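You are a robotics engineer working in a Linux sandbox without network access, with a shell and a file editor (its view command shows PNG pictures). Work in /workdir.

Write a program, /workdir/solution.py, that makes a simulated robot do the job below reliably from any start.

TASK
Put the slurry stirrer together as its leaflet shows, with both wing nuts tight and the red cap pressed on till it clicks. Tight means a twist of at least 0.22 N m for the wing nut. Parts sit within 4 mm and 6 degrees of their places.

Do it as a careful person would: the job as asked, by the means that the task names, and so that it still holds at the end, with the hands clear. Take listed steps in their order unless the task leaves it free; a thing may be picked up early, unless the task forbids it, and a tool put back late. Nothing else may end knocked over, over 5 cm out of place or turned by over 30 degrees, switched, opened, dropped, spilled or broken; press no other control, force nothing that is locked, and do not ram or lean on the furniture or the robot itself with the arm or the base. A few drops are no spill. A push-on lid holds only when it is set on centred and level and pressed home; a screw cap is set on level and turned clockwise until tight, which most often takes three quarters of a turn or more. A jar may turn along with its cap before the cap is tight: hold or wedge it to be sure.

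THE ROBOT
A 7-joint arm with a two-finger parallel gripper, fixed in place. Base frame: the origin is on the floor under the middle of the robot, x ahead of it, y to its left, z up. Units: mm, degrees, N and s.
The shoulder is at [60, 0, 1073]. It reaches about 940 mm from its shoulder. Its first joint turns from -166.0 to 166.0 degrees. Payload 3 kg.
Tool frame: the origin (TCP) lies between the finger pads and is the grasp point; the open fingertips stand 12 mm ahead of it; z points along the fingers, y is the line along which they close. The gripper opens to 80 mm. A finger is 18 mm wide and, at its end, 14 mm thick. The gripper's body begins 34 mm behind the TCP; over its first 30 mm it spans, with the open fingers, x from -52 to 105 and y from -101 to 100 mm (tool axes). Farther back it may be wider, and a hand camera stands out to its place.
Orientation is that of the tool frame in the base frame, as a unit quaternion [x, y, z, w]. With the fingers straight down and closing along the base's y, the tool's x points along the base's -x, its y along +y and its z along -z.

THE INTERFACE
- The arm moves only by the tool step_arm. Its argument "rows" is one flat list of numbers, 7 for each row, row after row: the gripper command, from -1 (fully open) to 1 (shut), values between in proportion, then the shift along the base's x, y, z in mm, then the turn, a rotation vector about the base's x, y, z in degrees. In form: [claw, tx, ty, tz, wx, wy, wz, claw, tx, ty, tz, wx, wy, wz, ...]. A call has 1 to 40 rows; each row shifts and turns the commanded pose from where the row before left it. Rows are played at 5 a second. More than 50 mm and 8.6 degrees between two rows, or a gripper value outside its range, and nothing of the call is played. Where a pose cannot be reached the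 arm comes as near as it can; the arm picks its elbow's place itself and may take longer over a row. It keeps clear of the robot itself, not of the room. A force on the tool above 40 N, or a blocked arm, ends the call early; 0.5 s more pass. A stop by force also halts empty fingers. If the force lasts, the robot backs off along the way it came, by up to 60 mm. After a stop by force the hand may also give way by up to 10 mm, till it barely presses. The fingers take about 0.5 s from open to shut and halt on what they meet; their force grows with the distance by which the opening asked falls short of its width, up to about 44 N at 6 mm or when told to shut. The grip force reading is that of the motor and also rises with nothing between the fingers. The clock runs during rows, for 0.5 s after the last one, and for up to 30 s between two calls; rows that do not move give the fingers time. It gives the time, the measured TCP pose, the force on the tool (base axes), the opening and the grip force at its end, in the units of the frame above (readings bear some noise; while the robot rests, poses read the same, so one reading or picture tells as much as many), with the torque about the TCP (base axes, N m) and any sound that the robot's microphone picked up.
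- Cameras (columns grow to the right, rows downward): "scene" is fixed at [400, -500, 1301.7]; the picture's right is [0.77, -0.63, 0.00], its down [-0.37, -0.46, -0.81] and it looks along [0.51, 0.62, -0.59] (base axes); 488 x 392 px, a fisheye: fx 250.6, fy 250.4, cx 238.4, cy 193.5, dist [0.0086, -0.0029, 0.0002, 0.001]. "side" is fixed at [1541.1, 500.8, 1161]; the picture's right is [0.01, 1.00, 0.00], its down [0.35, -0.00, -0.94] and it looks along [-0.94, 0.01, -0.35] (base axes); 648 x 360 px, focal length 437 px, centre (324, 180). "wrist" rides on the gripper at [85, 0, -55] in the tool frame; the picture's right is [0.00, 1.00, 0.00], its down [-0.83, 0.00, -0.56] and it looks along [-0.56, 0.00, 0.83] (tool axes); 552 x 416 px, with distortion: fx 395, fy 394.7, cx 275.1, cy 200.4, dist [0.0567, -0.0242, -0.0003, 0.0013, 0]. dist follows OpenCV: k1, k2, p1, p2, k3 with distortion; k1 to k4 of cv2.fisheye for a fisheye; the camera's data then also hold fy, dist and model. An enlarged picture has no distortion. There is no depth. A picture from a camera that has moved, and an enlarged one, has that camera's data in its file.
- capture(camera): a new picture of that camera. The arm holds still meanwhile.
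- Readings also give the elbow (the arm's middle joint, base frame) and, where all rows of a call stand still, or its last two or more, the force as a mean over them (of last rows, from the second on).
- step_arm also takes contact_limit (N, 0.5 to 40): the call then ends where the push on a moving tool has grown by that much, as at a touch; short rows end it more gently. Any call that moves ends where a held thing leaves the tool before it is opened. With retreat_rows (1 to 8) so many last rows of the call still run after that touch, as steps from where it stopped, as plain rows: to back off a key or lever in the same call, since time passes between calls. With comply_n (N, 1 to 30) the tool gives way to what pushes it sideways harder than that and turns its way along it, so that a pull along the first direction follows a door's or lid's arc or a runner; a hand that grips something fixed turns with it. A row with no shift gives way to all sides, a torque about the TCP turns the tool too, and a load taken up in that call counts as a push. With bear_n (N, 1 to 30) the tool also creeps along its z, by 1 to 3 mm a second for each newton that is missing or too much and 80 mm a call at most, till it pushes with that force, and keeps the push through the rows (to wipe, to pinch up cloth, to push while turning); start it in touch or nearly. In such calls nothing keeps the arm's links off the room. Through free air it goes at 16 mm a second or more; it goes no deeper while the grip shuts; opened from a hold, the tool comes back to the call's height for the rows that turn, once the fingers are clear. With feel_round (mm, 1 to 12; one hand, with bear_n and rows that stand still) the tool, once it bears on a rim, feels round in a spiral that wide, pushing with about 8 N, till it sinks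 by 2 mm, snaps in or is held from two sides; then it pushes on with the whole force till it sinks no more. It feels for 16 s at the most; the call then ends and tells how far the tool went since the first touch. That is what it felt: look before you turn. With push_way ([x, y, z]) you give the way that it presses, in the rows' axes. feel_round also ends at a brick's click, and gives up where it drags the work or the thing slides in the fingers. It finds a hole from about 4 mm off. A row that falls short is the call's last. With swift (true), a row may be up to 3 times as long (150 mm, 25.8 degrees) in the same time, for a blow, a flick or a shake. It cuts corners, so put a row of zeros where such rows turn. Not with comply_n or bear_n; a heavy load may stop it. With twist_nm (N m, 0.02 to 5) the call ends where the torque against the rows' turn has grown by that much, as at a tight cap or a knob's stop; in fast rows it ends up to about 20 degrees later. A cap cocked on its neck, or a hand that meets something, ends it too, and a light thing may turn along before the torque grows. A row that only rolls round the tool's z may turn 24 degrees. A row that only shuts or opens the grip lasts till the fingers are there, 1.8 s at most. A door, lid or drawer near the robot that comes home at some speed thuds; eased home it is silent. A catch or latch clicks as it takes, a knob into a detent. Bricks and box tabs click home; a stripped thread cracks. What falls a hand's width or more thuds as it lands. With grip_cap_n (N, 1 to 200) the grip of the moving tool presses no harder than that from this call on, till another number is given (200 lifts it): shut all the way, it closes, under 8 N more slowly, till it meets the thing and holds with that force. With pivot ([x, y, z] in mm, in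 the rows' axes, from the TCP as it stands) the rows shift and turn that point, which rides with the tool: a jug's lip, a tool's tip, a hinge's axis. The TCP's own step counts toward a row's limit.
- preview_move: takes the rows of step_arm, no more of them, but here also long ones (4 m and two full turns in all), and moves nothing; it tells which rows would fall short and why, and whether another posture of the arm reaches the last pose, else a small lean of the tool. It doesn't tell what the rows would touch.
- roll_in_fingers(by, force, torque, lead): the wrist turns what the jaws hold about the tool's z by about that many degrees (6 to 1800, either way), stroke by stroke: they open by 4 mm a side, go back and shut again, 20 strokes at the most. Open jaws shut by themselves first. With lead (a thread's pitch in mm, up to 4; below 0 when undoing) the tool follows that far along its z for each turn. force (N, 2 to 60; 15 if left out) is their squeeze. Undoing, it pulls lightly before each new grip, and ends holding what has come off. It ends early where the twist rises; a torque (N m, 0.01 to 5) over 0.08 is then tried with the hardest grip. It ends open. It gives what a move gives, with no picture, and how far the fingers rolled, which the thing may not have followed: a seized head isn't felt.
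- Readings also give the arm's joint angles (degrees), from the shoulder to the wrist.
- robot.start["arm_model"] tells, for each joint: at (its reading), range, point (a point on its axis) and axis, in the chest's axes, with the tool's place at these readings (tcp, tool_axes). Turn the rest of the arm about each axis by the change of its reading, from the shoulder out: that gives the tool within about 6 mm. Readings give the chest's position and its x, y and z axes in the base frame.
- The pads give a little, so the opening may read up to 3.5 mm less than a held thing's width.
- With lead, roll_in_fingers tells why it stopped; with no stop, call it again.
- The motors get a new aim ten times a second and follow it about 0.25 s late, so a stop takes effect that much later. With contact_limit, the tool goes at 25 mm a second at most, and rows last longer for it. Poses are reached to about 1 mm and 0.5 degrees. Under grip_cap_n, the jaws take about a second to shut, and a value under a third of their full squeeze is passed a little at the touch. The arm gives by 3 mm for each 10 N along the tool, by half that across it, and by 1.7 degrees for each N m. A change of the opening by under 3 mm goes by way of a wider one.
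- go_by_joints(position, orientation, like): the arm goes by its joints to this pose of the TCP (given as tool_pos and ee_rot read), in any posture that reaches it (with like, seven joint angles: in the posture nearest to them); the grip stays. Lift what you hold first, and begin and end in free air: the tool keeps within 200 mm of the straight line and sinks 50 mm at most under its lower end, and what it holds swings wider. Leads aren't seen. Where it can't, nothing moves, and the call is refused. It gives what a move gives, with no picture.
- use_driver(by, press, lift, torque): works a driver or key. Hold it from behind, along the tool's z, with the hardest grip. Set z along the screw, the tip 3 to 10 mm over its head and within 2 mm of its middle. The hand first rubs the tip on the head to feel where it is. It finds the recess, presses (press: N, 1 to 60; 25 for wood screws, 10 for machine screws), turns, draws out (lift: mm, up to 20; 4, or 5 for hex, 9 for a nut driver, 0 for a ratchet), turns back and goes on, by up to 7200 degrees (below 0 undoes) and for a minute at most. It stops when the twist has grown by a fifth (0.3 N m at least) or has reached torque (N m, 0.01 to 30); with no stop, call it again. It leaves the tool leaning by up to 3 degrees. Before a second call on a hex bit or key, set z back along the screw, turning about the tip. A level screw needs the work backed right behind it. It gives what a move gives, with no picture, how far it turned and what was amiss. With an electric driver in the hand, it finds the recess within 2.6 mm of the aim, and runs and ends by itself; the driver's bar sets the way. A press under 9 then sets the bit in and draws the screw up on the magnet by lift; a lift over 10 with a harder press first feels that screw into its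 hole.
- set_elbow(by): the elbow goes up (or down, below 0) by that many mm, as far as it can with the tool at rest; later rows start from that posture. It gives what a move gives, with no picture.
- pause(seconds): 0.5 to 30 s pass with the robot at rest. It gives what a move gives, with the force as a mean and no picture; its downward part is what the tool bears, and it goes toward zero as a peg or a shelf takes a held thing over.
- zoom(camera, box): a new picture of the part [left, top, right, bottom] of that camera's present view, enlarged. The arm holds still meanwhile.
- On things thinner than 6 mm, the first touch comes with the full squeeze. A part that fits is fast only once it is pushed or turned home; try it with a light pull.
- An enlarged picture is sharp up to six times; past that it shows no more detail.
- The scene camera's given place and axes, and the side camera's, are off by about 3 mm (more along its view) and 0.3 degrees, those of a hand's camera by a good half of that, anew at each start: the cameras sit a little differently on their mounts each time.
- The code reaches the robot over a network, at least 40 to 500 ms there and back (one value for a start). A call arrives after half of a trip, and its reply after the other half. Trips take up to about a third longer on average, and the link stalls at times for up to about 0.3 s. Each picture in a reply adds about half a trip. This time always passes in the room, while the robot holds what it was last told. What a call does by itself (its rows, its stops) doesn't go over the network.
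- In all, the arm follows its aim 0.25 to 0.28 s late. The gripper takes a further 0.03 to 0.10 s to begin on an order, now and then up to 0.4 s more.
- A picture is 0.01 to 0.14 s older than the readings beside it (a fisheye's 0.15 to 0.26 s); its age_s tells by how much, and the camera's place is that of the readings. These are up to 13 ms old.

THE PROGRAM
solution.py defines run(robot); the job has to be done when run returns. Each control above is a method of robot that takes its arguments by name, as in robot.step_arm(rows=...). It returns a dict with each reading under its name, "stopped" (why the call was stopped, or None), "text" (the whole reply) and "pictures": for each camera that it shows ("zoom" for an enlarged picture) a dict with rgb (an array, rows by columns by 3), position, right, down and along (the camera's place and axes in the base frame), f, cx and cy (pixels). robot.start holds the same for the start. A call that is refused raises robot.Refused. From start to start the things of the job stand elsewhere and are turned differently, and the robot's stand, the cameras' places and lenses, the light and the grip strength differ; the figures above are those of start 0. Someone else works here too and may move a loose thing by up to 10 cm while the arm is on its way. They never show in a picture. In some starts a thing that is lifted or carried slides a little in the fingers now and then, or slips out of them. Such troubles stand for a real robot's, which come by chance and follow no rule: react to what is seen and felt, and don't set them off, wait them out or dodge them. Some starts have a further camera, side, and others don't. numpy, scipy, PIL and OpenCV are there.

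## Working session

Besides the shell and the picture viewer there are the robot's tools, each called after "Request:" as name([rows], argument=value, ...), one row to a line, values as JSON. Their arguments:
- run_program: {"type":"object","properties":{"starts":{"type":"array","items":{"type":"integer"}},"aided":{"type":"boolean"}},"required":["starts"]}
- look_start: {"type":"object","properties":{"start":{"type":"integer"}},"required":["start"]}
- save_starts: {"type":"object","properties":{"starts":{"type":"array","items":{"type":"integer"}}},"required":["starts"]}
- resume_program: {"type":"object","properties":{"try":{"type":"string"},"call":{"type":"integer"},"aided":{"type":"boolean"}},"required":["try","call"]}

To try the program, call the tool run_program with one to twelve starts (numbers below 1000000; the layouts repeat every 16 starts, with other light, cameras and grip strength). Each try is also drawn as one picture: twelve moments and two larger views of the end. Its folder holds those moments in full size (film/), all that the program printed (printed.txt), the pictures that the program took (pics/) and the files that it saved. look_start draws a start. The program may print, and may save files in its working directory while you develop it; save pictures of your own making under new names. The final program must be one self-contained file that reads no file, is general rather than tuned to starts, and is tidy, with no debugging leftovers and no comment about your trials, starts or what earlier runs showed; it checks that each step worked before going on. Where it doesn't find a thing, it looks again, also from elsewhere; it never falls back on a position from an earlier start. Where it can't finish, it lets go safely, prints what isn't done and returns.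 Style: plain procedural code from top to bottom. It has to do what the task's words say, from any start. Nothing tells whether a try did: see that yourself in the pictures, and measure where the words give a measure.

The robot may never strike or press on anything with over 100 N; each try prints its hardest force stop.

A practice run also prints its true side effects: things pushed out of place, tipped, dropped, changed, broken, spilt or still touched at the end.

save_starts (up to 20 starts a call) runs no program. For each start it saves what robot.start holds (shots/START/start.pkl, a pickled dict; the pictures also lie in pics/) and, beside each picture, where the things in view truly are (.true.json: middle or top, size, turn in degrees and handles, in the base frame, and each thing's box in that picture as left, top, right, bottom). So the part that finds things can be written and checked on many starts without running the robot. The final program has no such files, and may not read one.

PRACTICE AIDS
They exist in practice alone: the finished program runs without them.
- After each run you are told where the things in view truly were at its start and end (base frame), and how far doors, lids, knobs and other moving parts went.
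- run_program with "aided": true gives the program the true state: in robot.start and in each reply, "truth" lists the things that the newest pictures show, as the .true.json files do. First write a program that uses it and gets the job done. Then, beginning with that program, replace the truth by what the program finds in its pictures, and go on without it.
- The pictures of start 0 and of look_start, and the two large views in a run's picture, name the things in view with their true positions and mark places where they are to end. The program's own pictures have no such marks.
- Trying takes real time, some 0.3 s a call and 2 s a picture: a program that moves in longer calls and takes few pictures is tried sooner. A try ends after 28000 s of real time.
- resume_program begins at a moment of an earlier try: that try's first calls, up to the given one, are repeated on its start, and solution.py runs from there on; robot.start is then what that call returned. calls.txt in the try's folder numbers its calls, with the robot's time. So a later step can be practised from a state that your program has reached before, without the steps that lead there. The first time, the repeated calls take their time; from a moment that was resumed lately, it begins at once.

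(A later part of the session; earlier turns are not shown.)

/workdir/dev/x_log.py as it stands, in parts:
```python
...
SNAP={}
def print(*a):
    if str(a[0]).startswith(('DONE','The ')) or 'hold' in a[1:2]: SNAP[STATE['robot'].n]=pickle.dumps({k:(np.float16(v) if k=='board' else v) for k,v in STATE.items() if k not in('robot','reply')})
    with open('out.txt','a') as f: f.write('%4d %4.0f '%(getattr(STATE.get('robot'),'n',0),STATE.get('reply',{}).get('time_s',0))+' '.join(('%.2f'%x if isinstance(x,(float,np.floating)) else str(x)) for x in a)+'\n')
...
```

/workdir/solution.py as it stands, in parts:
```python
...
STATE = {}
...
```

```bash
cd /workdir; cat dev/p7_job.py
```

```text
# ---------------------------------------------------------------- taking, carrying and putting on

PITCH, TIGHT, BAR_TOP = 1.25, 0.28, 111.0
SEARCH = [np.zeros(3)] + [apply(turn(z=a), [r, 0, 0]) for r in (1.6, 3.2) for a in (0, 180, 60, 240, 120, 300)]


def track(name, starts, views, spread, axes=np.eye(4), slid=()):
    """Finds a part near the first of some poses; if it isn't clearly there, then near the others too.

    The poses in slid are only tried where the picture makes them likely.
    """
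    model = KIT[name]['model']
    first = refine(model, starts[0], views, spread, [name], axes)
    if first[1] > 0.52:
        return first
    others = starts[1:] + slide_to_match(name, model, [*starts, *slid], views[0])[:4]
    best = max((refine(model, start, views, spread, [name], axes) for start in others), default=first,
               key=lambda item: item[1])
    return best if best[1] > first[1] + 0.04 else first


def check_grip():
    """Measures how the held part sits in the fingers; tells how far its axis has moved there."""
    name, grip = STATE['held'], STATE['grip']
    view = look(apply(STATE['tool'] @ grip, KIT[name]['model']['points']), 6)
    slips = [shift(z=down) for down in (0, 5, 10, 16, 22, 28)]
    slips += [shift(z=5) @ turn(*change) @ shift(z=-5) for sign in (1, -1) for change in sign * np.array(
        [(0, a, 0) for a in (4, 8, 12, 18, 25)] + [(12, 0, 0), (0, 0, 12)])]
    pose, score = track(name, [view['tool'] @ slip @ grip for slip in slips], [view], (3, 2, 3, 3, 8, 5), view['tool'])
    print(name, 'in hand', difference(inv(view['tool']) @ pose, grip), 'score', score)  # DEV
    if score < 0.25:
        raise Trouble('it does not sit in the fingers as it should')
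    STATE['grip'] = inv(view['tool']) @ pose
    return np.linalg.norm(apply(STATE['grip'] - grip, [0 * UP, 50 * UP]), axis=1).max()


def last_look(name):
    """Measures a part once more before it is grasped."""
    pose = STATE['poses'][name]
    seen, score = track(name, [pose], [look(apply(pose, KIT[name]['model']['points']))], (5, 5, 1, 2, 2, 5))
    print(name, 'before the grasp', difference(seen, pose), 'score', score)  # DEV
    if score < 0.3 or np.abs(difference(seen, pose)).max() > 8:
        raise Trouble('it is no longer where it was')
    STATE['poses'][name] = seen


def reach_for(name, grip, width):
    """Brings the open jaws round a part, after a last look from just above, or from aside if it is hidden there."""
    pose = STATE['poses'][name]
    middle, above = apply(pose, KIT[name]['model']['points'].mean(0)), shift(z=55) @ pose @ inv(grip)
    aside = screened(middle, above @ MOUNT, relief(STATE['clutter'])) and go_and_face(middle, 220)
    if aside:
        last_look(name)
    STATE['failed'].append(pose @ inv(grip))
    jaws(width + SPARE)
    travel(above)
    if not aside:
        last_look(name)
    tool = turn(z=difference(STATE['poses'][name], pose)[5]) @ above
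    tool[:3, 3] = apply(STATE['poses'][name], inv(grip)[:3, 3])
    settle(shift(z=55) @ tool, 0.8)
    if np.abs(difference(shift(z=55) @ tool, STATE['tool'])).max() > 3:
        print('   off by', difference(shift(z=55) @ tool, STATE['tool']), STATE['reply']['joint angles'])  # DEV
        raise Trouble('the arm does not reach it this way')
    short = feel_to(tool)
    print(name, 'reached, off by', difference(STATE['tool'], tool))  # DEV
    if STATE['reply']['stopped']:
        if short > 8:
            raise Trouble('the hand met something on its way down')
        play([[0, 0, 1, 0, 0, 0]])


def take(name):
    """Picks a part up."""
    grip, width = choose_hold(name)
    reach_for(name, grip, width)
    reading = jaws()
    print(name, 'grasp width', reading, 'of', width, 'force', STATE['reply']['gripper_force'], STATE['reply']['ft_force'])  # DEV
    if not EMPTY < reading < width + 4:
        raise Trouble('the fingers did not close on it')
    STATE['failed'].pop()
    grip = inv(STATE['tool']) @ STATE['poses'].pop(name)
    if abs(grip[1, 2]) < 0.5:
        grip = shift(z=5) @ swing(grip[:3, 2], grip[:3, 2] * [1, 0, 1]) @ shift(z=-5) @ grip
    STATE.update(held=name, grip=grip)
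    move(shift(z=30) @ STATE['tool'])
    if reading < width - 5:
        raise Trouble('it turned as the fingers closed')
    check_grip()


def let_go():
    """Opens the jaws a little and lifts the hand clear."""
    name, STATE['held'] = STATE['held'], None
    if name:
        STATE['poses'][name] = STATE['tool'] @ STATE['grip']
    jaws(STATE['reply']['grip_width'] + SPARE)
    move(shift(z=60) @ STATE['tool'])


def set_down():
    """Stands the held part on a free, flat spot, or else back where it was taken from."""
    name, grip = STATE['held'], STATE['grip']
    cost, goal = best_rest(name, grip, STATE['reply']['grip_width'], obstacles())
    tool = (STATE['taken'] if goal is None else goal) @ inv(grip)
    travel(shift(z=30) @ tool)
    feel_to(shift(z=-20) @ tool, 3)
    print(name, 'set down; cost', cost, 'lowest', apply(STATE['tool'] @ grip, KIT[name]['model']['points'])[:, 2].min() - STATE['floor'])  # DEV
    let_go()


def aim(name):
    """Hovers over a part's seat and measures the grip and, if it is in sight, the seat.

    Gives the hand's pose for the seated part.
    """
    under, tip, depth, _ = KIT[name]['seat']
    model, base = KIT[under]['model'], STATE['poses'][under]
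    for _ in range(3):
        cost, heading = best_seat(name, STATE['grip'], STATE['reply']['grip_width'], obstacles())
        if cost == np.inf:
            break
        travel(shift(z=depth + 25) @ seat_of(name, heading) @ inv(STATE['grip']))
        if check_grip() > 3:
            continue
        view = look(apply(base, model['points'] if name in ORDER[:3] else [tip, np.subtract(tip, 25 * UP)]))
        count = len(visible_edges(model, inv(camera_of(view)) @ base, view, 5, screens_of(view, [under]))[0])  # DEV
        if len(visible_edges(model, inv(camera_of(view)) @ base, view, 5, screens_of(view, [under]))[0]) > 70:
            seen, score = refine(model, base, [view], (2, 2, 0.3, 0.1, 0.1, 1), [under])
            print(name, 'base', under, difference(seat_of(name, heading, seen), seat_of(name, heading)), count, 'score', score)  # DEV
            if score < 0.22:
                raise Trouble(f'the {under} is no longer where it was')
            base = seen
        return seat_of(name, heading, base) @ inv(STATE['grip'])
    raise Trouble('it has shifted in the fingers')


def insert(name):
    """Lowers the held part on to its seat, feeling round for the way in where it catches, and centres it in its play."""
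    depth = KIT[name]['seat'][2]
    for _ in range(2):
        tool = aim(name)
        settle(shift(z=depth + 6) @ tool, 0.3)
        for offset in SEARCH:
            goal = shift(*offset) @ tool
            if offset.any():
                move(shift(z=STATE['tool'][2, 3] + 3 - goal[2, 3]) @ goal)
            short = feel_to(shift(z=-7) @ goal) - 7
            print(name, 'insert', offset[:2], 'short', short, 'off', difference(STATE['tool'], tool), STATE['reply']['ft_force'])  # DEV
            if not STATE['reply']['stopped'] or short < -4:
                break
            if short < 3:
                play([[*(apply(STATE['poses']['stand'], PLACES[name]) - seat_of(name)[:3, 3])[:2], 0, 0, 0, 0]])
                return
        move(shift(z=depth + 20 + tool[2, 3] - STATE['tool'][2, 3]) @ STATE['tool'])
    raise Trouble('it does not go on')


def start_thread():
    """Turns the held nut half round on its stud, and tries with a light pull whether the thread holds."""
    pivot = (STATE['tool'] @ STATE['grip'] - STATE['tool'])[:3, 3]
    play([[0, 0, -1.5, 0, 0, 0]])
    print('thread push', STATE['reply']['ft_force'])  # DEV
    play([[0, 0, -PITCH / 48, 0, 0, -7.5]] * 24, pivot=[float(number) for number in pivot], twist_nm=0.25)
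    print('thread turned', STATE['reply']['ft_force'], STATE['reply']['ft_torque'])  # DEV
    play([[0, 0, 2, 0, 0, 0]] * 2)
    pull = note(STATE['robot'].pause(seconds=1))['mean force'][2]
    print('thread pull', pull, STATE['reply']['text'].replace('\n', ' | '))  # DEV
    if pull > -1.5:
        raise Trouble('the thread did not catch')
    play([[0, 0, -2.5, 0, 0, 0]])


def tighten():
    """Turns the held nut on by small steps; tells whether it came to resist steadily with more than is asked for."""
    torques = []
    while len(torques) < 28 and roll(STATE['tool']) > -140 and np.sum(np.array(torques[-6:]) > TIGHT) < 4:
        torques.append(play([[0, 0, 0, 0, 0, -3], STILL, STILL])['ft_torque'][2])
    print('   tighten', np.array(torques), STATE['reply']['grip_width'], STATE['reply']['ft_force'])  # DEV
    return np.sum(np.array(torques[-6:]) > TIGHT) >= 4


def run_down(name):
    """Screws a started nut down by half turns until it is tight, holding its hub so that the pads drive its wings."""
    nut = STATE['poses'][name]
    nut = STATE['poses'][name] = shift(*nut[:3, 3]) @ turn(z=bearing(nut[:3, 0]))
    over = STATE['floor'] + BAR_TOP + 17 - nut[2, 3]
    grips = [inv(turn(z=heading) @ shift(z=over) @ DOWN) for heading in (0, 180)]
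    reach_for(name, min(grips, key=lambda grip: abs(roll(nut @ inv(grip)) - 50)), 42)
    for _ in range(18):
        if not 14 < jaws() < 22:
            raise Trouble('the fingers lost the nut')
        rows = int(np.ceil((roll(STATE['tool']) + 90) / 22.5))
        stopped = play([[0, 0, 0, 0, 0, -(roll(STATE['tool']) + 90) / rows]] * rows, twist_nm=0.13)['stopped']
        print('stroke w', STATE['reply']['grip_width'], apply(inv(STATE['poses']['stand']), STATE['tool'][:3, 3]), STATE['reply']['ft_force'], STATE['reply']['ft_torque'])  # DEV
        if stopped and tighten():
            STATE['poses'][name] = STATE['tool'] @ shift(z=17) @ DOWN @ turn(z=35)
            return
        jaws(42 + SPARE)
        if roll(STATE['tool']) < -30:
            play([[0, 0, 0, 0, 0, 22.5]] * 8)
    raise Trouble('it does not get tight')


def press_cap():
    """Presses the held cap down until it has clicked."""
    pushed = 0
    while 'snap' not in STATE['heard'] and 'click' not in STATE['heard']:
        if pushed > 20 or STATE['reply']['ft_force'][2] > 28:
            play([[0, 0, pushed, 0, 0, 0]])
            raise Trouble('it did not click')
        pushed += 1.5
        play([[0, 0, -1.5, 0, 0, 0], STILL])
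    play([[0, 0, -2, 0, 0, 0], STILL])
    print('cap pressed', pushed, STATE['reply']['ft_force'])  # DEV
    play([[0, 0, pushed + 2, 0, 0, 0]])


# ---------------------------------------------------------------- checking, and the job as a whole

PLACES = {'bowl': (0, 0, 11.8), 'paddle': (0, 0, 15.5), 'bar': (0, 0, POST_TOP), 'first nut': (-POST_X, 0, BAR_TOP),
          'second nut': (POST_X, 0, BAR_TOP), 'crank': (0, 0, 113.5), 'cap': (0, 0, 129.5)}


def in_place(name, higher=0):
    """Whether a part sits where the leaflet has it, or up to so much higher."""
    if name not in STATE['poses']:
        return False
    pose = inv(STATE['poses']['stand']) @ STATE['poses'][name]
    offset = pose[:3, 3] - PLACES[name]
    return np.linalg.norm(offset - np.clip(offset[2], 0, higher) * UP) < 3.5 and angle(pose[:3, 2], UP) < 5.5


def inspect(name):
    """Looks over the stirrer from two sides and measures its parts anew, the named one too if it is on its seat."""
    stand, views, near = STATE['poses']['stand'], [], []
    pose = STATE['poses'].setdefault(name, seat_of(name))
    for side in (1, -1):
        other = camera_of(views[0])[:3, 2] if views else None
        if go_and_face(apply(stand, 70 * UP), 320, stand[:3, :3] @ [0.35 * side, 0.6, -1], other=other):
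            views.append(look(apply(stand, STAND['points']), 20))
            near.append(look(apply(pose, KIT[name]['model']['points']), 15))
    seen, score = refine(STAND, stand, views, (5, 5, 0.1, 0.01, 0.01, 3), ['stand'])
    print('stand', difference(seen, stand), 'score', score)  # DEV
    if score < 0.3:
        del STATE['poses'][name]
        find_stand()
        raise Trouble('the stand has moved')
    put_stand(seen)
    for part in STATE['seats']:
        found, score = refine(KIT[part]['model'], STATE['poses'][part], views, (2, 2, 0.5, 1, 1, 3), [part])
        print('   ', part, difference(found, STATE['poses'][part]), 'score', score)  # DEV
        if score > 0.3:
            STATE['poses'][part], STATE['seats'][part] = found, inv(seen) @ found
    starts = [pose, shift(*apply(seen, PLACES[name]) - pose[:3, 3]) @ pose]
    turned = [start @ turn(z=heading) for start in starts for heading in range(10, 360, 10)]
    pose, score = track(name, starts, near, (3, 3, 3, 4, 4, 6), slid=turned)
    print(name, 'inspected at', apply(inv(seen), pose[:3, 3]), 'tilt', angle(pose[:3, 2], UP), 'yaw', bearing((inv(seen) @ pose)[:3, 0]), 'score', score)  # DEV
    STATE['poses'][name] = pose
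    if score < 0.3:
        del STATE['poses'][name]


def put_on(name):
    """Does the next thing that a part needs; tells whether it is then in its place, and fast if it has to be."""
    if name not in STATE['poses']:
        survey([name])
    if name not in STATE['poses']:
        raise Trouble('it is nowhere to be seen')
    if 'nut' in name and in_place(name, 9):
        run_down(name)
        let_go()
        inspect(name)
        return in_place(name)
    if name != 'cap' and in_place(name):
        return True
    take(name)
    if best_seat(name, STATE['grip'], STATE['reply']['grip_width'], obstacles())[0] == np.inf:
        set_down()
        model = KIT[name]['model']
        pose = examine(name, model, apply(STATE['poses'].pop(name), model['points']).mean(0))
        if pose is not None:
            STATE['poses'][name] = pose
        return False
    STATE['heard'] = ''
    insert(name)
    if 'nut' in name:
        start_thread()
    if name == 'cap':
        press_cap()
    let_go()
    inspect(name)
    return 'nut' not in name and in_place(name)


def free_hand():
    """Sets down what the hand holds, unless that is stuck fast, and lifts the hand clear."""
    if STATE['held'] and feel_to(shift(z=45) @ STATE['tool'], 6) > -5:
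        set_down()
    else:
        let_go()


def persist(step, what, tries):
    """Repeats a step until it tells that it worked; the step learns whether the last try ended in trouble."""
    troubled = False
    for _ in range(tries):
        try:
            if step(troubled):
                return
            troubled = False
        except (Trouble, STATE['robot'].Refused) as trouble:
            print(f'The {what}: {trouble}.')
            troubled = True
    raise Trouble(f'the {what} could not be dealt with')


def get_ready(_):
    find_stand()
    calibrate()
    survey(ORDER)
    return True


def fit_part(name, troubled):
    if troubled:
        free_hand()
        STATE['poses'].pop(name, None)
        inspect(name)
    if not put_on(name):
        return False
    seat = inv(STATE['poses']['stand']) @ STATE['poses'][name]
    yaw = bearing(seat[:3, 0])
    STATE['seats'][name] = seat @ turn(z={'bowl': -yaw, 'paddle': wrap(yaw, 90) - yaw}.get(name, 0))
    put_stand(STATE['poses']['stand'])
    STATE['failed'] = []
    print('DONE', name)  # DEV
    return True


def run(robot):
    STATE.update(robot=robot, mount=MOUNT, bias=np.zeros(6), gains=NEUTRAL, claw=-1.0, held=None, poses={}, seats={},
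                 clutter=np.zeros((0, 3)), floor=TABLE_GUESS, board=np.zeros((CELLS, CELLS)), failed=[], heard='')
    note(robot.start)
    try:
        persist(get_ready, 'stand', 4)
        for name in ORDER:
            persist(functools.partial(fit_part, name), name, 10)
    except Trouble as trouble:
        print(f'Stopping: {trouble}.')
        for release in (free_hand, let_go):
            with contextlib.suppress(Trouble, robot.Refused):
                release()
    missing = [name for name in ORDER if name not in STATE['seats'] or not in_place(name)]
    print('Not done: ' + ', '.join(missing) if missing else 'The stirrer is put together.')
```

```bash
cd /workdir; cat dev/mk.sh dev/x_log.py dev/x_run.py dev/ls.sh dev/lg.sh dev/mkres.py dev/t_show.py dev/ed.py; dev/mk.sh dev/x_run.py; python3 -c "import solution"
```

```text
#!/bin/sh
# builds solution.py for development: dev/mk.sh [extra files]
cd /workdir; cat dev/p1_geom.py dev/p2_kit.py dev/p3_fit.py dev/p4_arm.py dev/p5_find.py $(ls dev/p6_*.py dev/p7_*.py 2>/dev/null) dev/x_log.py "$@" > solution.py; python3 -c "exec(open('solution.py').read())"

# ---- development logging
import zlib, base64, pickle, sys, time as _time, builtins
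np.set_printoptions(suppress=True,precision=2,linewidth=200)
LOG=[]; SEEN={}; CAP_CALLS=950; JOINTS=[]
SNAP={}
def print(*a):
    if str(a[0]).startswith(('DONE','The ')) or 'hold' in a[1:2]: SNAP[STATE['robot'].n]=pickle.dumps({k:(np.float16(v) if k=='board' else v) for k,v in STATE.items() if k not in('robot','reply')})
    with open('out.txt','a') as f: f.write('%4d %4.0f '%(getattr(STATE.get('robot'),'n',0),STATE.get('reply',{}).get('time_s',0))+' '.join(('%.2f'%x if isinstance(x,(float,np.floating)) else str(x)) for x in a)+'\n')
class Logged:
    def __init__(s,robot):
        s.robot=robot; s.start=robot.start; s.n=0
        if 'wrist' not in (s.start.get('pictures') or {}): s.start=dict(s.start,pictures=robot.capture(camera='wrist')['pictures'])
    def __getattr__(s,n):
        if n!='Refused': s.n+=1
        if s.n>CAP_CALLS: raise RuntimeError('dev: too many calls')
        return getattr(s.robot,n)
    def step_arm(s,**k):
        if s.n>CAP_CALLS: raise RuntimeError('dev: too many calls')
        s.n+=1; r=s.robot.step_arm(**k); JOINTS.append((s.n,r['time_s'],r['tool_pos'],r['joint angles'],r['elbow'],r['grip_width'],STATE['held'])); return r
    def zoom(s,**k):
        s.n+=1; r=s.robot.zoom(**k); p=r['pictures']['zoom']
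        for t in r.get('truth') or []: SEEN[(t['name'],round(t['centre'][0]/15),round(t['centre'][1]/15))]=t
        f=sys._getframe(1); names=[]
        while f and len(names)<6: names.append(f.f_code.co_name); f=f.f_back
        LOG.append(dict(tag=tuple(n for n in names[1:] if not n.startswith('<')),png=cv2.imencode('.jpg',p['rgb'],[cv2.IMWRITE_JPEG_QUALITY,97,cv2.IMWRITE_JPEG_SAMPLING_FACTOR,cv2.IMWRITE_JPEG_SAMPLING_FACTOR_444])[1],pic={a:b for a,b in p.items() if a!='rgb'},jaws=STATE['reply']['grip_width'],t=STATE['reply']['time_s'],truth=r.get('truth'),
            state={k:(dict(STATE[k]) if isinstance(STATE.get(k),dict) else STATE.get(k)) for k in ('poses','seats','held','grip','mount','floor','gains')},n=s.n))
        return r
def dump():
    pickle.dump(dict(snap={k:zlib.compress(v) for k,v in SNAP.items()},joints=JOINTS,log=LOG,seen=list(SEEN.values()),state={k:v for k,v in STATE.items() if k not in('robot','reply')}),open('data.pkl','wb'))

_run=run
def run(robot):
    try: _run(Logged(robot))
    finally:
        for t in STATE.get('reply',{}).get('truth') or []: print(t)
        dump()
#!/bin/sh
# short log: run, first call, last call
/workdir/dev/lg.sh $1 400 | awk -v a=${2:-0} -v b=${3:-9999} '$1>=a && $1<=b' | grep -v "^ *[0-9]* *[0-9]*     [a-z]\| stroke w\| thread push\| thread turned\| > stopped in row [0-9]*: touch|  \| stand \[.*score 0.[5-9]\| base .*score 0.[4-9]\| torque grew" | grep -v " preview \|inspected.*score 0.[01]\|thread pull -[3-9]" | sed 's/  */ /g; s/\[ /[/g; s/ \]/]/g; s/| lowest.*//' | cut -c1-${4:-140}
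#!/bin/sh
grep -v " find \| colour \|^ *[0-9]* *[0-9]* {" /workdir/runs/$1/out.txt | sed 's/; the commanded pose.*|/|/; s/the force on the tool changed by as much as was asked/touch/; s/| tool_pos.*//' | cut -c1-${2:-170}
# mkres.py RUN CALL : builds a solution.py that goes on from a snapshot (DONE / trouble / hold) of an earlier dev run
import pickle,sys,base64,os,zlib
d=pickle.load(open(f'/workdir/runs/{sys.argv[1]}/data.pkl','rb')); print(sorted(d['snap']))
blob=base64.b64encode(d['snap'][int(sys.argv[2])]).decode(); troubled=len(sys.argv)>3
open('/tmp/x_res.py','w').write(f'''
def run(robot):
    STATE.update(pickle.loads(zlib.decompress(base64.b64decode({blob!r})))); STATE['board']=np.float32(STATE['board'])
    STATE['robot']=Logged(robot); note(robot.start); first={troubled}
    try:
        for name in ORDER:
            if name not in STATE['seats']:
                def step(troubled):
                    nonlocal first
                    troubled,first=troubled or first,False
                    return fit_part(name,troubled)
                persist(step, name, 10)
    except Trouble as t: print('Stopping',t)
    finally: dump()
''')
os.system('/workdir/dev/mk.sh /tmp/x_res.py')
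# t_show.py out cols scale RUN:call[:name] ...   draws the logged zooms with all known models
exec(open('/workdir/dev/off.py').read())
ims=[]; cache={}
for a in sys.argv[4:]:
    r,n=a.split(':')[:2]
    if r not in cache: cache[r]=run_data(r)
    e=min(cache[r]['log'],key=lambda e:abs(e['n']-int(n))); restore(e); v=view_of(e); im=v['raw'].copy()
    P=dict(STATE['poses'])
    if STATE['held']: P[STATE['held']]=v['tool']@STATE['grip']
    for k in a.split(':')[2:]:
        if k in P: draw(v,KIT[k]['model'],P[k],im)
    ims.append(label(im,'%s:%d %s'%(r[-2:],e['n'],e['tag'][0][:9])))
sheet(ims,int(sys.argv[2]),sys.argv[1],float(sys.argv[3]))
def edit(f,*pairs):
    p='/workdir/dev/'+f; s=open(p).read()
    for a,b in pairs:
        if isinstance(a,tuple):
            i=s.index(a[0]); j=s.index(a[1],i) if a[1] else len(s); s=s[:i]+b+s[j:]
        else:
            assert s.count(a)==1,(f,a,s.count(a)); s=s.replace(a,b)
    open(p,'w').write(s)
```

Request:
run_program(starts=[32,33,37,42], aided=true)

```text
start 32: the program crashed; ended at 60 s after 30 calls; force stops 0; side effects: none; picture: runs/025_start32/film.png
truly, at the start (base frame, mm): small stirrer bowl middle [330.0, 778.0, 795.0], turned -45.0 degrees; stirrer paddle middle [681.0, 504.0, 820.0], turned -40.0 degrees; bridge bar middle [377.0, 511.0, 766.0], turned -43.0 degrees; crank middle [593.0, 237.0, 773.0], turned -174.0 degrees; wing nut middle [156.0, 720.0, 772.0], turned 108.0 degrees; wing nut middle [110.0, 654.0, 763.0], turned 165.0 degrees; shaft cap middle [370.0, 379.0, 759.0], turned -88.0 degrees; plywood work board middle [448.0, 582.0, 754.0], turned -45.0 degrees; stirrer stand middle [483.0, 617.0, 819.0], turned -45.0 degrees
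truly, at the end (base frame, mm): small stirrer bowl middle [330.0, 778.0, 795.0], turned -45.0 degrees; stirrer paddle middle [681.0, 504.0, 820.0], turned -40.0 degrees; bridge bar middle [377.0, 511.0, 766.0], turned -43.0 degrees; crank middle [593.0, 237.0, 773.0], turned -174.0 degrees; wing nut middle [156.0, 720.0, 772.0], turned 108.0 degrees; wing nut middle [110.0, 654.0, 763.0], turned 165.0 degrees; shaft cap middle [370.0, 379.0, 759.0], turned -88.0 degrees; stirrer stand middle [483.0, 617.0, 819.0], turned -45.0 degrees; plywood work board middle [448.0, 582.0, 754.0], turned -45.0 degrees
Traceback (most recent call last):
  File "solution.py", line 1399, in run
    try: _run(Logged(robot))
         ~~~~^^^^^^^^^^^^^^^
  File "solution.py", line 1356, in run
    persist(get_ready, 'stand', 4)
    ~~~~~~~^^^^^^^^^^^^^^^^^^^^^^^
  File "solution.py", line 1319, in persist
    if step(troubled):
       ~~~~^^^^^^^^^^
  File "solution.py", line 1330, in get_ready
    calibrate()
    ~~~~~~~~~^^
  File "solution.py", line 823, in calibrate
    print('calibrated', values, score)  # DEV
    ~~~~~^^^^^^^^^^^^^^^^^^^^^^^^^^^^^
  File "solution.py", line 1373, in print
    if str(a[0]).startswith(('DONE','The ')) or 'hold' in a[1:2]: SNAP[STATE['robot'].n]=pickle.dumps({k:(np.float16(v) if k=='board' else v) for k,v in STATE.items() if k not in('robot','reply')})
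                                                ^^^^^^^^^^^^^^^^
ValueError: The truth value of an array with more than one element is ambiguous. Use a.any() or a.all()

start 33: the program crashed; ended at 44 s after 30 calls; force stops 0; side effects: none; picture: runs/025_start33/film.png
truly, at the start (base frame, mm): small stirrer bowl middle [583.0, 417.0, 795.0], turned -90.0 degrees; stirrer paddle middle [675.0, -32.0, 820.0], turned 6.0 degrees; bridge bar middle [428.0, 195.0, 766.0], turned -88.0 degrees; crank middle [483.0, -16.0, 782.0], turned -100.0 degrees; wing nut middle [467.0, 524.0, 759.0], turned -4.0 degrees; wing nut middle [342.0, 239.0, 763.0], turned 73.0 degrees; shaft cap middle [561.0, 5.0, 768.0], turned 6.0 degrees; plywood work board middle [528.0, 195.0, 754.0], turned -90.0 degrees; stirrer stand middle [578.0, 195.0, 819.0], turned -90.0 degrees
truly, at the end (base frame, mm): small stirrer bowl middle [583.0, 417.0, 795.0], turned -90.0 degrees; stirrer paddle middle [675.0, -32.0, 820.0], turned 6.0 degrees; bridge bar middle [428.0, 195.0, 766.0], turned -88.0 degrees; crank middle [483.0, -16.0, 782.0], turned -100.0 degrees; wing nut middle [467.0, 524.0, 759.0], turned -4.0 degrees; wing nut middle [342.0, 239.0, 763.0], turned 73.0 degrees; shaft cap middle [561.0, 5.0, 768.0], turned 6.0 degrees; stirrer stand middle [578.0, 195.0, 819.0], turned -90.0 degrees; plywood work board middle [528.0, 195.0, 754.0], turned -90.0 degrees; pink serving spoon middle [814.0, 448.0, 757.0], turned -7.0 degrees
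Traceback (most recent call last):
  File "solution.py", line 1399, in run
    try: _run(Logged(robot))
         ~~~~^^^^^^^^^^^^^^^
  File "solution.py", line 1356, in run
    persist(get_ready, 'stand', 4)
    ~~~~~~~^^^^^^^^^^^^^^^^^^^^^^^
  File "solution.py", line 1319, in persist
    if step(troubled):
       ~~~~^^^^^^^^^^
  File "solution.py", line 1330, in get_ready
    calibrate()
    ~~~~~~~~~^^
  File "solution.py", line 823, in calibrate
    print('calibrated', values, score)  # DEV
    ~~~~~^^^^^^^^^^^^^^^^^^^^^^^^^^^^^
  File "solution.py", line 1373, in print
    if str(a[0]).startswith(('DONE','The ')) or 'hold' in a[1:2]: SNAP[STATE['robot'].n]=pickle.dumps({k:(np.float16(v) if k=='board' else v) for k,v in STATE.items() if k not in('robot','reply')})
                                                ^^^^^^^^^^^^^^^^
ValueError: The truth value of an array with more than one element is ambiguous. Use a.any() or a.all()

start 37: the program crashed; ended at 59 s after 33 calls; force stops 0; side effects: none; picture: runs/025_start37/film.png
truly, at the start (base frame, mm): small stirrer bowl middle [294.0, 813.0, 795.0], turned -45.0 degrees; stirrer paddle middle [600.0, 518.0, 820.0], turned 113.0 degrees; bridge bar middle [342.0, 547.0, 766.0], turned -43.0 degrees; crank middle [540.0, 435.0, 782.0], turned 139.0 degrees; wing nut middle [116.0, 714.0, 772.0], turned 35.0 degrees; shaft cap middle [288.0, 524.0, 768.0], turned 162.0 degrees
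truly, at the end (base frame, mm): small stirrer bowl middle [294.0, 813.0, 795.0], turned -45.0 degrees; stirrer paddle middle [600.0, 518.0, 820.0], turned 113.0 degrees; bridge bar middle [342.0, 547.0, 766.0], turned -43.0 degrees; crank middle [540.0, 435.0, 782.0], turned 139.0 degrees; wing nut middle [116.0, 714.0, 772.0], turned 35.0 degrees; shaft cap middle [288.0, 524.0, 768.0], turned 162.0 degrees; stirrer stand middle [448.0, 653.0, 819.0], turned -45.0 degrees; plywood work board middle [412.0, 617.0, 754.0], turned -45.0 degrees; pink serving spoon middle [437.0, 996.0, 757.0], turned 54.0 degrees
Traceback (most recent call last):
  File "solution.py", line 1399, in run
    try: _run(Logged(robot))
         ~~~~^^^^^^^^^^^^^^^
  File "solution.py", line 1356, in run
    persist(get_ready, 'stand', 4)
    ~~~~~~~^^^^^^^^^^^^^^^^^^^^^^^
  File "solution.py", line 1319, in persist
    if step(troubled):
       ~~~~^^^^^^^^^^
  File "solution.py", line 1330, in get_ready
    calibrate()
    ~~~~~~~~~^^
  File "solution.py", line 823, in calibrate
    print('calibrated', values, score)  # DEV
    ~~~~~^^^^^^^^^^^^^^^^^^^^^^^^^^^^^
  File "solution.py", line 1373, in print
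    if str(a[0]).startswith(('DONE','The ')) or 'hold' in a[1:2]: SNAP[STATE['robot'].n]=pickle.dumps({k:(np.float16(v) if k=='board' else v) for k,v in STATE.items() if k not in('robot','reply')})
                                                ^^^^^^^^^^^^^^^^
ValueError: The truth value of an array with more than one element is ambiguous. Use a.any() or a.all()

start 42: the program crashed; ended at 47 s after 30 calls; force stops 0; side effects: none; picture: runs/025_start42/film.png
truly, at the start (base frame, mm): small stirrer bowl middle [365.0, 742.0, 795.0], turned -45.0 degrees; stirrer paddle middle [693.0, 468.0, 820.0], turned -137.0 degrees; bridge bar middle [412.0, 476.0, 766.0], turned -43.0 degrees; crank middle [434.0, 320.0, 773.0], turned -29.0 degrees; wing nut middle [319.0, 616.0, 772.0], turned 42.0 degrees; wing nut middle [217.0, 534.0, 759.0], turned -25.0 degrees; shaft cap middle [363.0, 390.0, 759.0], turned 1.0 degrees; plywood work board middle [483.0, 547.0, 754.0], turned -45.0 degrees; stirrer stand middle [518.0, 582.0, 819.0], turned -45.0 degrees
truly, at the end (base frame, mm): small stirrer bowl middle [365.0, 742.0, 795.0], turned -45.0 degrees; stirrer paddle middle [693.0, 468.0, 820.0], turned -137.0 degrees; bridge bar middle [412.0, 476.0, 766.0], turned -43.0 degrees; crank middle [434.0, 320.0, 773.0], turned -29.0 degrees; wing nut middle [319.0, 616.0, 772.0], turned 42.0 degrees; wing nut middle [217.0, 534.0, 759.0], turned -25.0 degrees; shaft cap middle [363.0, 390.0, 759.0], turned 1.0 degrees; stirrer stand middle [518.0, 582.0, 819.0], turned -45.0 degrees; plywood work board middle [483.0, 547.0, 754.0], turned -45.0 degrees; pink serving spoon middle [511.0, 932.0, 757.0], turned 36.0 degrees
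Traceback (most recent call last):
  File "solution.py", line 1399, in run
    try: _run(Logged(robot))
         ~~~~^^^^^^^^^^^^^^^
  File "solution.py", line 1356, in run
    persist(get_ready, 'stand', 4)
    ~~~~~~~^^^^^^^^^^^^^^^^^^^^^^^
  File "solution.py", line 1319, in persist
    if step(troubled):
       ~~~~^^^^^^^^^^
  File "solution.py", line 1330, in get_ready
    calibrate()
    ~~~~~~~~~^^
  File "solution.py", line 823, in calibrate
    print('calibrated', values, score)  # DEV
    ~~~~~^^^^^^^^^^^^^^^^^^^^^^^^^^^^^
  File "solution.py", line 1373, in print
    if str(a[0]).startswith(('DONE','The ')) or 'hold' in a[1:2]: SNAP[STATE['robot'].n]=pickle.dumps({k:(np.float16(v) if k=='board' else v) for k,v in STATE.items() if k not in('robot','reply')})
                                                ^^^^^^^^^^^^^^^^
ValueError: The truth value of an array with more than one element is ambiguous. Use a.any() or a.all()
```

```bash
cd /workdir; sed -i "s/or 'hold' in a\[1:2\]:/or (len(a)>1 and isinstance(a[1],str) and a[1]=='hold'):/" dev/x_log.py; dev/mk.sh dev/x_run.py; python3 - <<'E'
import os; os.chdir('/tmp')
exec(open('/workdir/solution.py').read())
class R: n=3
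STATE['robot']=R(); STATE['board']=np.zeros((3,3))
print('a',np.zeros(3)); print('nut','hold',3); print('The x'); print('DONE','x'); builtins.print(SNAP.keys())
E
```

```text
dict_keys([3])
```

Request:
run_program(starts=[32,33,37,42], aided=true)

```text
start 32: the program crashed; ended at 2128 s after 952 calls; force stops 0; side effects: none; picture: runs/026_start32/film.png
truly, at the start (base frame, mm): small stirrer bowl middle [330.0, 778.0, 795.0], turned -45.0 degrees; stirrer paddle middle [681.0, 504.0, 820.0], turned -40.0 degrees; bridge bar middle [377.0, 511.0, 766.0], turned -43.0 degrees; crank middle [593.0, 237.0, 773.0], turned -174.0 degrees; wing nut middle [156.0, 720.0, 772.0], turned 108.0 degrees; wing nut middle [110.0, 654.0, 763.0], turned 165.0 degrees; shaft cap middle [370.0, 379.0, 759.0], turned -88.0 degrees; plywood work board middle [448.0, 582.0, 754.0], turned -45.0 degrees; stirrer stand middle [483.0, 617.0, 819.0], turned -45.0 degrees
truly, at the end (base frame, mm): small stirrer bowl middle [484.0, 619.0, 807.0], turned -29.0 degrees; stirrer paddle middle [484.0, 618.0, 836.0], turned 45.0 degrees; bridge bar middle [484.0, 618.0, 863.0], turned 135.0 degrees; crank middle [681.0, 188.0, 761.0], turned 144.0 degrees; wing nut middle [412.0, 690.0, 883.0], turned -105.0 degrees; wing nut middle [556.0, 545.0, 883.0], turned -142.0 degrees; shaft cap middle [370.0, 379.0, 759.0], turned -88.0 degrees
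Traceback (most recent call last):
  File "solution.py", line 1319, in persist
    if step(troubled):
       ~~~~^^^^^^^^^^
  File "solution.py", line 1340, in fit_part
    if not put_on(name):
           ~~~~~~^^^^^^
  File "solution.py", line 1277, in put_on
    survey([name])
    ~~~~~~^^^^^^^^
  File "solution.py", line 849, in survey
    round_ = [overview(apply(stand, [x, y, 0]), stand[:3, :3] @ slant) for x, y in places]
              ~~~~~~~~^^^^^^^^^^^^^^^^^^^^^^^^^^^^^^^^^^^^^^^^^^^^^^^^
  File "solution.py", line 785, in overview
    move(shift(*way * 55 * np.sign(way @ (SHOULDER - station[:3, 3]))) @ station)
    ~~~~^^^^^^^^^^^^^^^^^^^^^^^^^^^^^^^^^^^^^^^^^^^^^^^^^^^^^^^^^^^^^^^^^^^^^^^^^
  File "solution.py", line 468, in move
    if play(steps_through([STATE['tool'], *goals]) + [STILL])['stopped']:
       ~~~~^^^^^^^^^^^^^^^^^^^^^^^^^^^^^^^^^^^^^^^^^^^^^^^^^^
  File "solution.py", line 442, in play
    reply = note(STATE['robot'].step_arm(rows=rows, **limits))
                 ~~~~~~~~~~~~~~~~~~~~~~~^^^^^^^^^^^^^^^^^^^^^
  File "solution.py", line 1384, in step_arm
    if s.n>CAP_CALLS: raise RuntimeError('dev: too many calls')
                      ^^^^^^^^^^^^^^^^^^^^^^^^^^^^^^^^^^^^^^^^^
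RuntimeError: dev: too many calls

During handling of the above exception, another exception occurred:

Traceback (most recent call last):
  File "solution.py", line 1399, in run
    try: _run(Logged(robot))
         ~~~~^^^^^^^^^^^^^^^
  File "solution.py", line 1358, in run
    persist(functools.partial(fit_part, name), name, 10)
    ~~~~~~~^^^^^^^^^^^^^^^^^^^^^^^^^^^^^^^^^^^^^^^^^^^^^
  File "solution.py", line 1322, in persist
    except (Trouble, STATE['robot'].Refused) as trouble:
                     ^^^^^^^^^^^^^^^^^^^^^^
  File "solution.py", line 1381, in __getattr__
    if s.n>CAP_CALLS: raise RuntimeError('dev: too many calls')
                      ^^^^^^^^^^^^^^^^^^^^^^^^^^^^^^^^^^^^^^^^^
RuntimeError: dev: too many calls

start 33: the program crashed; ended at 1906 s after 951 calls; force stops 1, the hardest at 40 N; side effects: stir nut is still touched; picture: runs/026_start33/film.png
truly, at the start (base frame, mm): small stirrer bowl middle [583.0, 417.0, 795.0], turned -90.0 degrees; stirrer paddle middle [675.0, -32.0, 820.0], turned 6.0 degrees; bridge bar middle [428.0, 195.0, 766.0], turned -88.0 degrees; crank middle [483.0, -16.0, 782.0], turned -100.0 degrees; wing nut middle [467.0, 524.0, 759.0], turned -4.0 degrees; wing nut middle [342.0, 239.0, 763.0], turned 73.0 degrees; shaft cap middle [561.0, 5.0, 768.0], turned 6.0 degrees; plywood work board middle [528.0, 195.0, 754.0], turned -90.0 degrees; stirrer stand middle [578.0, 195.0, 819.0], turned -90.0 degrees
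truly, at the end (base frame, mm): small stirrer bowl middle [576.0, 196.0, 807.0], turned -164.0 degrees; stirrer paddle middle [577.0, 196.0, 836.0], turned 90.0 degrees; bridge bar middle [577.0, 196.0, 863.0], turned -90.0 degrees; crank middle [484.0, -16.0, 782.0], turned -100.0 degrees; wing nut middle [578.0, 93.0, 883.0], turned 34.0 degrees; wing nut middle [577.0, 297.0, 883.0], turned 31.0 degrees; shaft cap middle [561.0, 5.0, 768.0], turned 6.0 degrees; stirrer stand middle [577.0, 195.0, 819.0], turned -90.0 degrees; plywood work board middle [528.0, 195.0, 754.0], turned -90.0 degrees; starch lump middle [916.0, 19.0, 754.0], turned -120.0 degrees; charcoal lump middle [877.0, -133.0, 754.0], turned 90.0 degrees; shallow starch tray middle [969.0, 215.0, 767.0], turned 85.0 degrees
Traceback (most recent call last):
  File "solution.py", line 1319, in persist
    if step(troubled):
       ~~~~^^^^^^^^^^
  File "solution.py", line 1340, in fit_part
    if not put_on(name):
           ~~~~~~^^^^^^
  File "solution.py", line 1281, in put_on
    run_down(name)
    ~~~~~~~~^^^^^^
  File "solution.py", line 1206, in run_down
    if stopped and tighten():
                   ~~~~~~~^^
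  File "solution.py", line 1188, in tighten
    torques.append(play([[0, 0, 0, 0, 0, -3], STILL, STILL])['ft_torque'][2])
                   ~~~~^^^^^^^^^^^^^^^^^^^^^^^^^^^^^^^^^^^^^
  File "solution.py", line 442, in play
    reply = note(STATE['robot'].step_arm(rows=rows, **limits))
                 ~~~~~~~~~~~~~~~~~~~~~~~^^^^^^^^^^^^^^^^^^^^^
  File "solution.py", line 1384, in step_arm
    if s.n>CAP_CALLS: raise RuntimeError('dev: too many calls')
                      ^^^^^^^^^^^^^^^^^^^^^^^^^^^^^^^^^^^^^^^^^
RuntimeError: dev: too many calls

During handling of the above exception, another exception occurred:

Traceback (most recent call last):
  File "solution.py", line 1399, in run
    try: _run(Logged(robot))
         ~~~~^^^^^^^^^^^^^^^
  File "solution.py", line 1358, in run
    persist(functools.partial(fit_part, name), name, 10)
    ~~~~~~~^^^^^^^^^^^^^^^^^^^^^^^^^^^^^^^^^^^^^^^^^^^^^
  File "solution.py", line 1322, in persist
    except (Trouble, STATE['robot'].Refused) as trouble:
                     ^^^^^^^^^^^^^^^^^^^^^^
  File "solution.py", line 1381, in __getattr__
    if s.n>CAP_CALLS: raise RuntimeError('dev: too many calls')
                      ^^^^^^^^^^^^^^^^^^^^^^^^^^^^^^^^^^^^^^^^^
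RuntimeError: dev: too many calls

start 37: the program ran to its end; ended at 866 s after 474 calls; force stops 0; side effects: none; picture: runs/026_start37/film.png
truly, at the start (base frame, mm): small stirrer bowl middle [294.0, 813.0, 795.0], turned -45.0 degrees; stirrer paddle middle [600.0, 518.0, 820.0], turned 113.0 degrees; bridge bar middle [342.0, 547.0, 766.0], turned -43.0 degrees; crank middle [540.0, 435.0, 782.0], turned 139.0 degrees; wing nut middle [116.0, 714.0, 772.0], turned 35.0 degrees; shaft cap middle [288.0, 524.0, 768.0], turned 162.0 degrees
truly, at the end (base frame, mm): small stirrer bowl middle [448.0, 654.0, 807.0], turned -32.0 degrees; stirrer paddle middle [448.0, 654.0, 836.0], turned -44.0 degrees; bridge bar middle [449.0, 653.0, 863.0], turned 135.0 degrees; crank middle [468.0, 635.0, 895.0], turned -43.0 degrees; wing nut middle [376.0, 726.0, 883.0], turned 78.0 degrees; wing nut middle [520.0, 581.0, 883.0], turned 150.0 degrees; shaft cap middle [448.0, 654.0, 898.0], turned -161.0 degrees; stirrer stand middle [448.0, 653.0, 819.0], turned -45.0 degrees; plywood work board middle [412.0, 618.0, 754.0], turned -45.0 degrees

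start 42: the program ran to its end; ended at 932 s after 553 calls; force stops 0; side effects: none; picture: runs/026_start42/film.png
truly, at the start (base frame, mm): small stirrer bowl middle [365.0, 742.0, 795.0], turned -45.0 degrees; stirrer paddle middle [693.0, 468.0, 820.0], turned -137.0 degrees; bridge bar middle [412.0, 476.0, 766.0], turned -43.0 degrees; crank middle [434.0, 320.0, 773.0], turned -29.0 degrees; wing nut middle [319.0, 616.0, 772.0], turned 42.0 degrees; wing nut middle [217.0, 534.0, 759.0], turned -25.0 degrees; shaft cap middle [363.0, 390.0, 759.0], turned 1.0 degrees; plywood work board middle [483.0, 547.0, 754.0], turned -45.0 degrees; stirrer stand middle [518.0, 582.0, 819.0], turned -45.0 degrees
truly, at the end (base frame, mm): small stirrer bowl middle [517.0, 585.0, 807.0], turned -30.0 degrees; stirrer paddle middle [516.0, 585.0, 836.0], turned -136.0 degrees; bridge bar middle [518.0, 584.0, 863.0], turned -45.0 degrees; crank middle [536.0, 566.0, 895.0], turned -46.0 degrees; wing nut middle [446.0, 657.0, 883.0], turned 62.0 degrees; wing nut middle [589.0, 512.0, 883.0], turned -176.0 degrees; shaft cap middle [516.0, 585.0, 898.0], turned -28.0 degrees; stirrer stand middle [518.0, 584.0, 819.0], turned -45.0 degrees; plywood work board middle [483.0, 547.0, 754.0], turned -45.0 degrees
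```

```bash
cd /workdir; dev/ls.sh 026_start32 0 999 170
```

```text
 30 57 calibrated [0.86 -0.14 -1.2 0.02 0.01 -0.06 0.43 -1.94 0.55 -0.06 -0.07 -0.05] 0.52
 91 196 bowl hold 7.60 [-0. -0. 52.] cost 30.44 doubt 0 pick [15. 0. 90.] place [14. 4. 105.] at [0. -0. 12.] tilt 0
 96 225 bowl before the grasp [0.01 0.05 0.52 0.41 0.46 0.17] score 0.43
 98 231 bowl reached, off by [0.23 -0.17 0.78 0.17 0.05 -0.06]
 99 233 bowl grasp width 7.60 of 7.60 force 27.30 [-0.2, 0.5, 0.7]
 101 234 bowl in hand [-0.04 -0.47 -2.63 0.17 -0.82 0.11] score 0.51
 104 246 bowl in hand [0.07 0.02 0.07 -0.01 0.06 0.13] score 0.53
 110 254 bowl insert [0. 0.] short 2.54 off [0.88 -0.37 2.54 0.18 -0.15 0.09] [-0.2, 0.1, 0.0]
 120 270 bowl inspected at [-1.72 1.22 11.27] tilt 0.04 yaw 61.10 score 0.56
 120 270 DONE bowl
 121 270 paddle hold 12 [-1. 1. 94.] cost 21.57 doubt 0 pick [2. -15. 6.] place [15. 0. 90.] at [-2. 1. 15.] tilt 0
 125 286 paddle before the grasp [0.46 -0.5 0.04 -0.3 -0.16 -0.03] score 0.63
 126 290 paddle reached, off by [0.3 -0.13 -0.15 0.27 -0.13 -0.01]
 127 292 paddle grasp width 11.60 of 12 force 26.80 [-0.3, 1.1, 0.4]
 129 293 paddle in hand [-0.13 -0.88 -0.73 0.53 -0.26 -0.1] score 0.65
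 132 302 paddle in hand [0.74 0.15 -0.97 -0.17 0.02 0.09] score 0.61
 136 311 paddle insert [0. 0.] short 2.11 off [0.33 -0.62 2.11 0.07 0.01 -0.02] [0.2, -0.4, 2.0]
 146 326 paddle inspected at [0.05 0.81 15.19] tilt 0.22 yaw -179.89 score 0.67
 146 326 DONE paddle
 147 326 bar hold 38 [91. -0. 16.] cost 59.83 doubt 0 pick [-4. -6. 137.] place [5. 5. -45.] at [0. -0. 97.] tilt 0
 152 346 bar before the grasp [0.28 0.18 0.8 -0.63 0.24 -0.14] score 0.64
 155 353 bar reached, off by [0.26 -0.24 0.67 -0.01 0.38 0.06]
 156 355 bar grasp width 37.70 of 38 force 27.60 [-0.8, 0.9, -0.2]
 158 357 bar in hand [0.94 0.45 -0.58 -0.54 0.54 0.04] score 0.66
 161 366 bar in hand [-0.1 0.02 0.23 -0.3 -0.32 -0.05] score 0.73
 167 377 bar insert [0. 0.] short -0.42 off [0.28 0.13 -0.42 0.32 0.09 -0.11] [0.1, 0.1, 0.8]
 177 391 bar inspected at [0.12 0.85 96.46] tilt 0.57 yaw -0.05 score 0.75
 177 391 DONE bar
 178 391 first nut hold 18 [-3. -1. 16.] cost 90.35 doubt 0 pick [25. 17. 123.] place [-8. -29. -15.] at [223. -126. 0.] tilt 0
 183 413 first nut before the grasp [-0.43 0.31 -0.36 -0.36 -0.44 0.08] score 0.60
 184 417 first nut reached, off by [0.61 -0.96 -0.25 0.14 -0.32 -0.34]
 185 419 first nut grasp width 16.60 of 18 force 27.40 [-0.1, 0.0, 0.6]
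 187 420 first nut in hand [0.04 -0.02 -0.36 0.25 0.06 0.41] score 0.61
 190 428 first nut set down; cost 23.52 lowest -0.11
 198 443 first nut hold 42 [-0. -0. 21.] cost 23.15 doubt 0 pick [0. 1. 22.] place [-0. -0. 195.] at [-102. -0. 118.] tilt 0
 203 468 first nut before the grasp [-0.39 0.17 -1.16 -0.22 -0.84 0.4] score 0.55
 205 473 first nut reached, off by [0.06 -0.13 1.1 0.06 0.06 -0.37]
 206 475 first nut grasp width 41.20 of 42 force 26.70 [0.3, 1.1, -0.5]
 208 477 first nut in hand [0.15 -0.31 -0.35 0.65 0.34 0.19] score 0.56
 211 485 first nut in hand [-0.08 0.15 -0.65 -0.23 0.12 0.36] score 0.57
 215 491 first nut insert [0. 0.] short -0.28 off [-0.64 0.15 -0.28 -0.23 -0.04 -0.1] [-0.1, -0.4, 0.0]
 230 516 first nut inspected at [-102.11 -0.39 117.6] tilt 0.33 yaw 150.44 score 0.54
 234 528 first nut before the grasp [-0.04 0.09 0.23 -0.2 -0.41 -0.1] score 0.61
 236 534 first nut reached, off by [0.39 -0.05 -0.84 0.19 0.02 0.17]
 291 643 tighten [0.15 0.19 0.14 0.2 0.32 0.26 0.35 0.41 0.37] 17.00 [-0.1, -1.3, 1.0]
 300 656 first nut inspected at [-102.05 -0.4 110.58] tilt 0.40 yaw 119.90 score 0.52
 300 656 DONE first nut
 301 656 second nut hold 42 [-0. 0. 25.] cost 51.16 doubt 0 pick [8. 0. 90.] place [-0. 7. 180.] at [102. -0. 118.] tilt 0
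 306 677 second nut before the grasp [-0.27 0.4 0.16 0.11 -0.87 -0.34] score 0.56
 308 683 second nut reached, off by [-0.22 0.59 -0.19 0.16 0.01 0.38]
 309 684 second nut grasp width 40.60 of 42 force 27.00 [0.0, 0.3, -0.6]
 311 686 second nut in hand [0.19 0.16 -0.57 1.09 0.36 1.16] score 0.53
 314 693 second nut in hand [-0.18 0.03 0.2 -0.75 0.13 -1.12] score 0.55
 320 702 second nut insert [0. 0.] short 0.47 off [-0.45 0.22 0.47 0.19 0.05 -0.23] [-2.6, -0.3, -2.4]
 335 728 second nut inspected at [102.28 -0.4 117.7] tilt 0.68 yaw 116.59 score 0.59
 339 740 second nut before the grasp [-0.08 -0.18 -0.08 -0.16 -0.16 0.27] score 0.61
 341 746 second nut reached, off by [-0.61 -0.18 0.47 0.15 0.06 -0.08]
 398 858 tighten [0.15 0.19 0.17 0.19 0.25 0.23 0.23 0.32 0.33 0.51 0.67] 17.40 [1.2, 1.1, 0.8]
 407 870 second nut inspected at [102.27 -0.46 110.78] tilt 0.56 yaw 83.51 score 0.60
 407 870 DONE second nut
 408 870 crank hold 21.80 [-0. 0. 14.] cost 23.25 doubt 0 pick [0. -0. 6.] place [-0. 0. 135.] at [-0. -0. 115.] tilt 0
 413 891 crank before the grasp [-0.01 -0.39 0.56 -0.08 0.1 0.09] score 0.62
 414 896 crank reached, off by [-0.54 1.3 -0.37 -0.06 0.07 -0.21]
 415 897 crank grasp width 21.50 of 21.80 force 26.90 [-0.7, -0.3, -0.5]
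 417 898 crank in hand [0.43 1.26 -0.5 -0.02 -0.08 -0.71] score 0.37
 418 903 > stopped in row 8: the held thing left the tool| [-1.3, 2.2, 0.3] 0.00
 418 903 The crank: it slipped out of the fingers.
 511 1098 The crank: it is nowhere to be seen.
 593 1278 unwound [-33.3, -7.5, 52.8, 112.3, 5.1, 50.4, -177.0] [23.9, -4.4, -1.9, 112.2, -3.6, 50.6, -171.1]
 599 1299 The crank: there is no room to take hold of it.
 691 1510 The crank: it is nowhere to be seen.
 727 1596 unwound [-29.7, -33.8, 118.6, 93.1, -5.1, 71.2, -85.4] [109.6, 20.1, -9.1, 90.4, -30.8, 78.7, -70.6]
 783 1726 The crank: there is no room to take hold of it.
 817 1806 unwound [99.0, -10.8, -64.1, 115.9, -39.8, 45.6, -124.8] [20.6, -4.7, 10.1, 117.2, -24.6, 40.3, -134.3]
 823 1821 unwound [31.4, -12.5, 56.3, 128.1, -27.3, 60.2, -78.8] [61.6, -8.4, 28.0, 126.2, -33.4, 65.0, -75.2]
 877 1935 The crank: it is nowhere to be seen.
 936 2062 crank hold 19 [55. 7. 30.] cost 458.13 doubt 12 pick [35. -17. 245.] place [-19. 33. 31.] at [135. -127. 14.] tilt 97
 941 2100 The crank: something was in the way.
```

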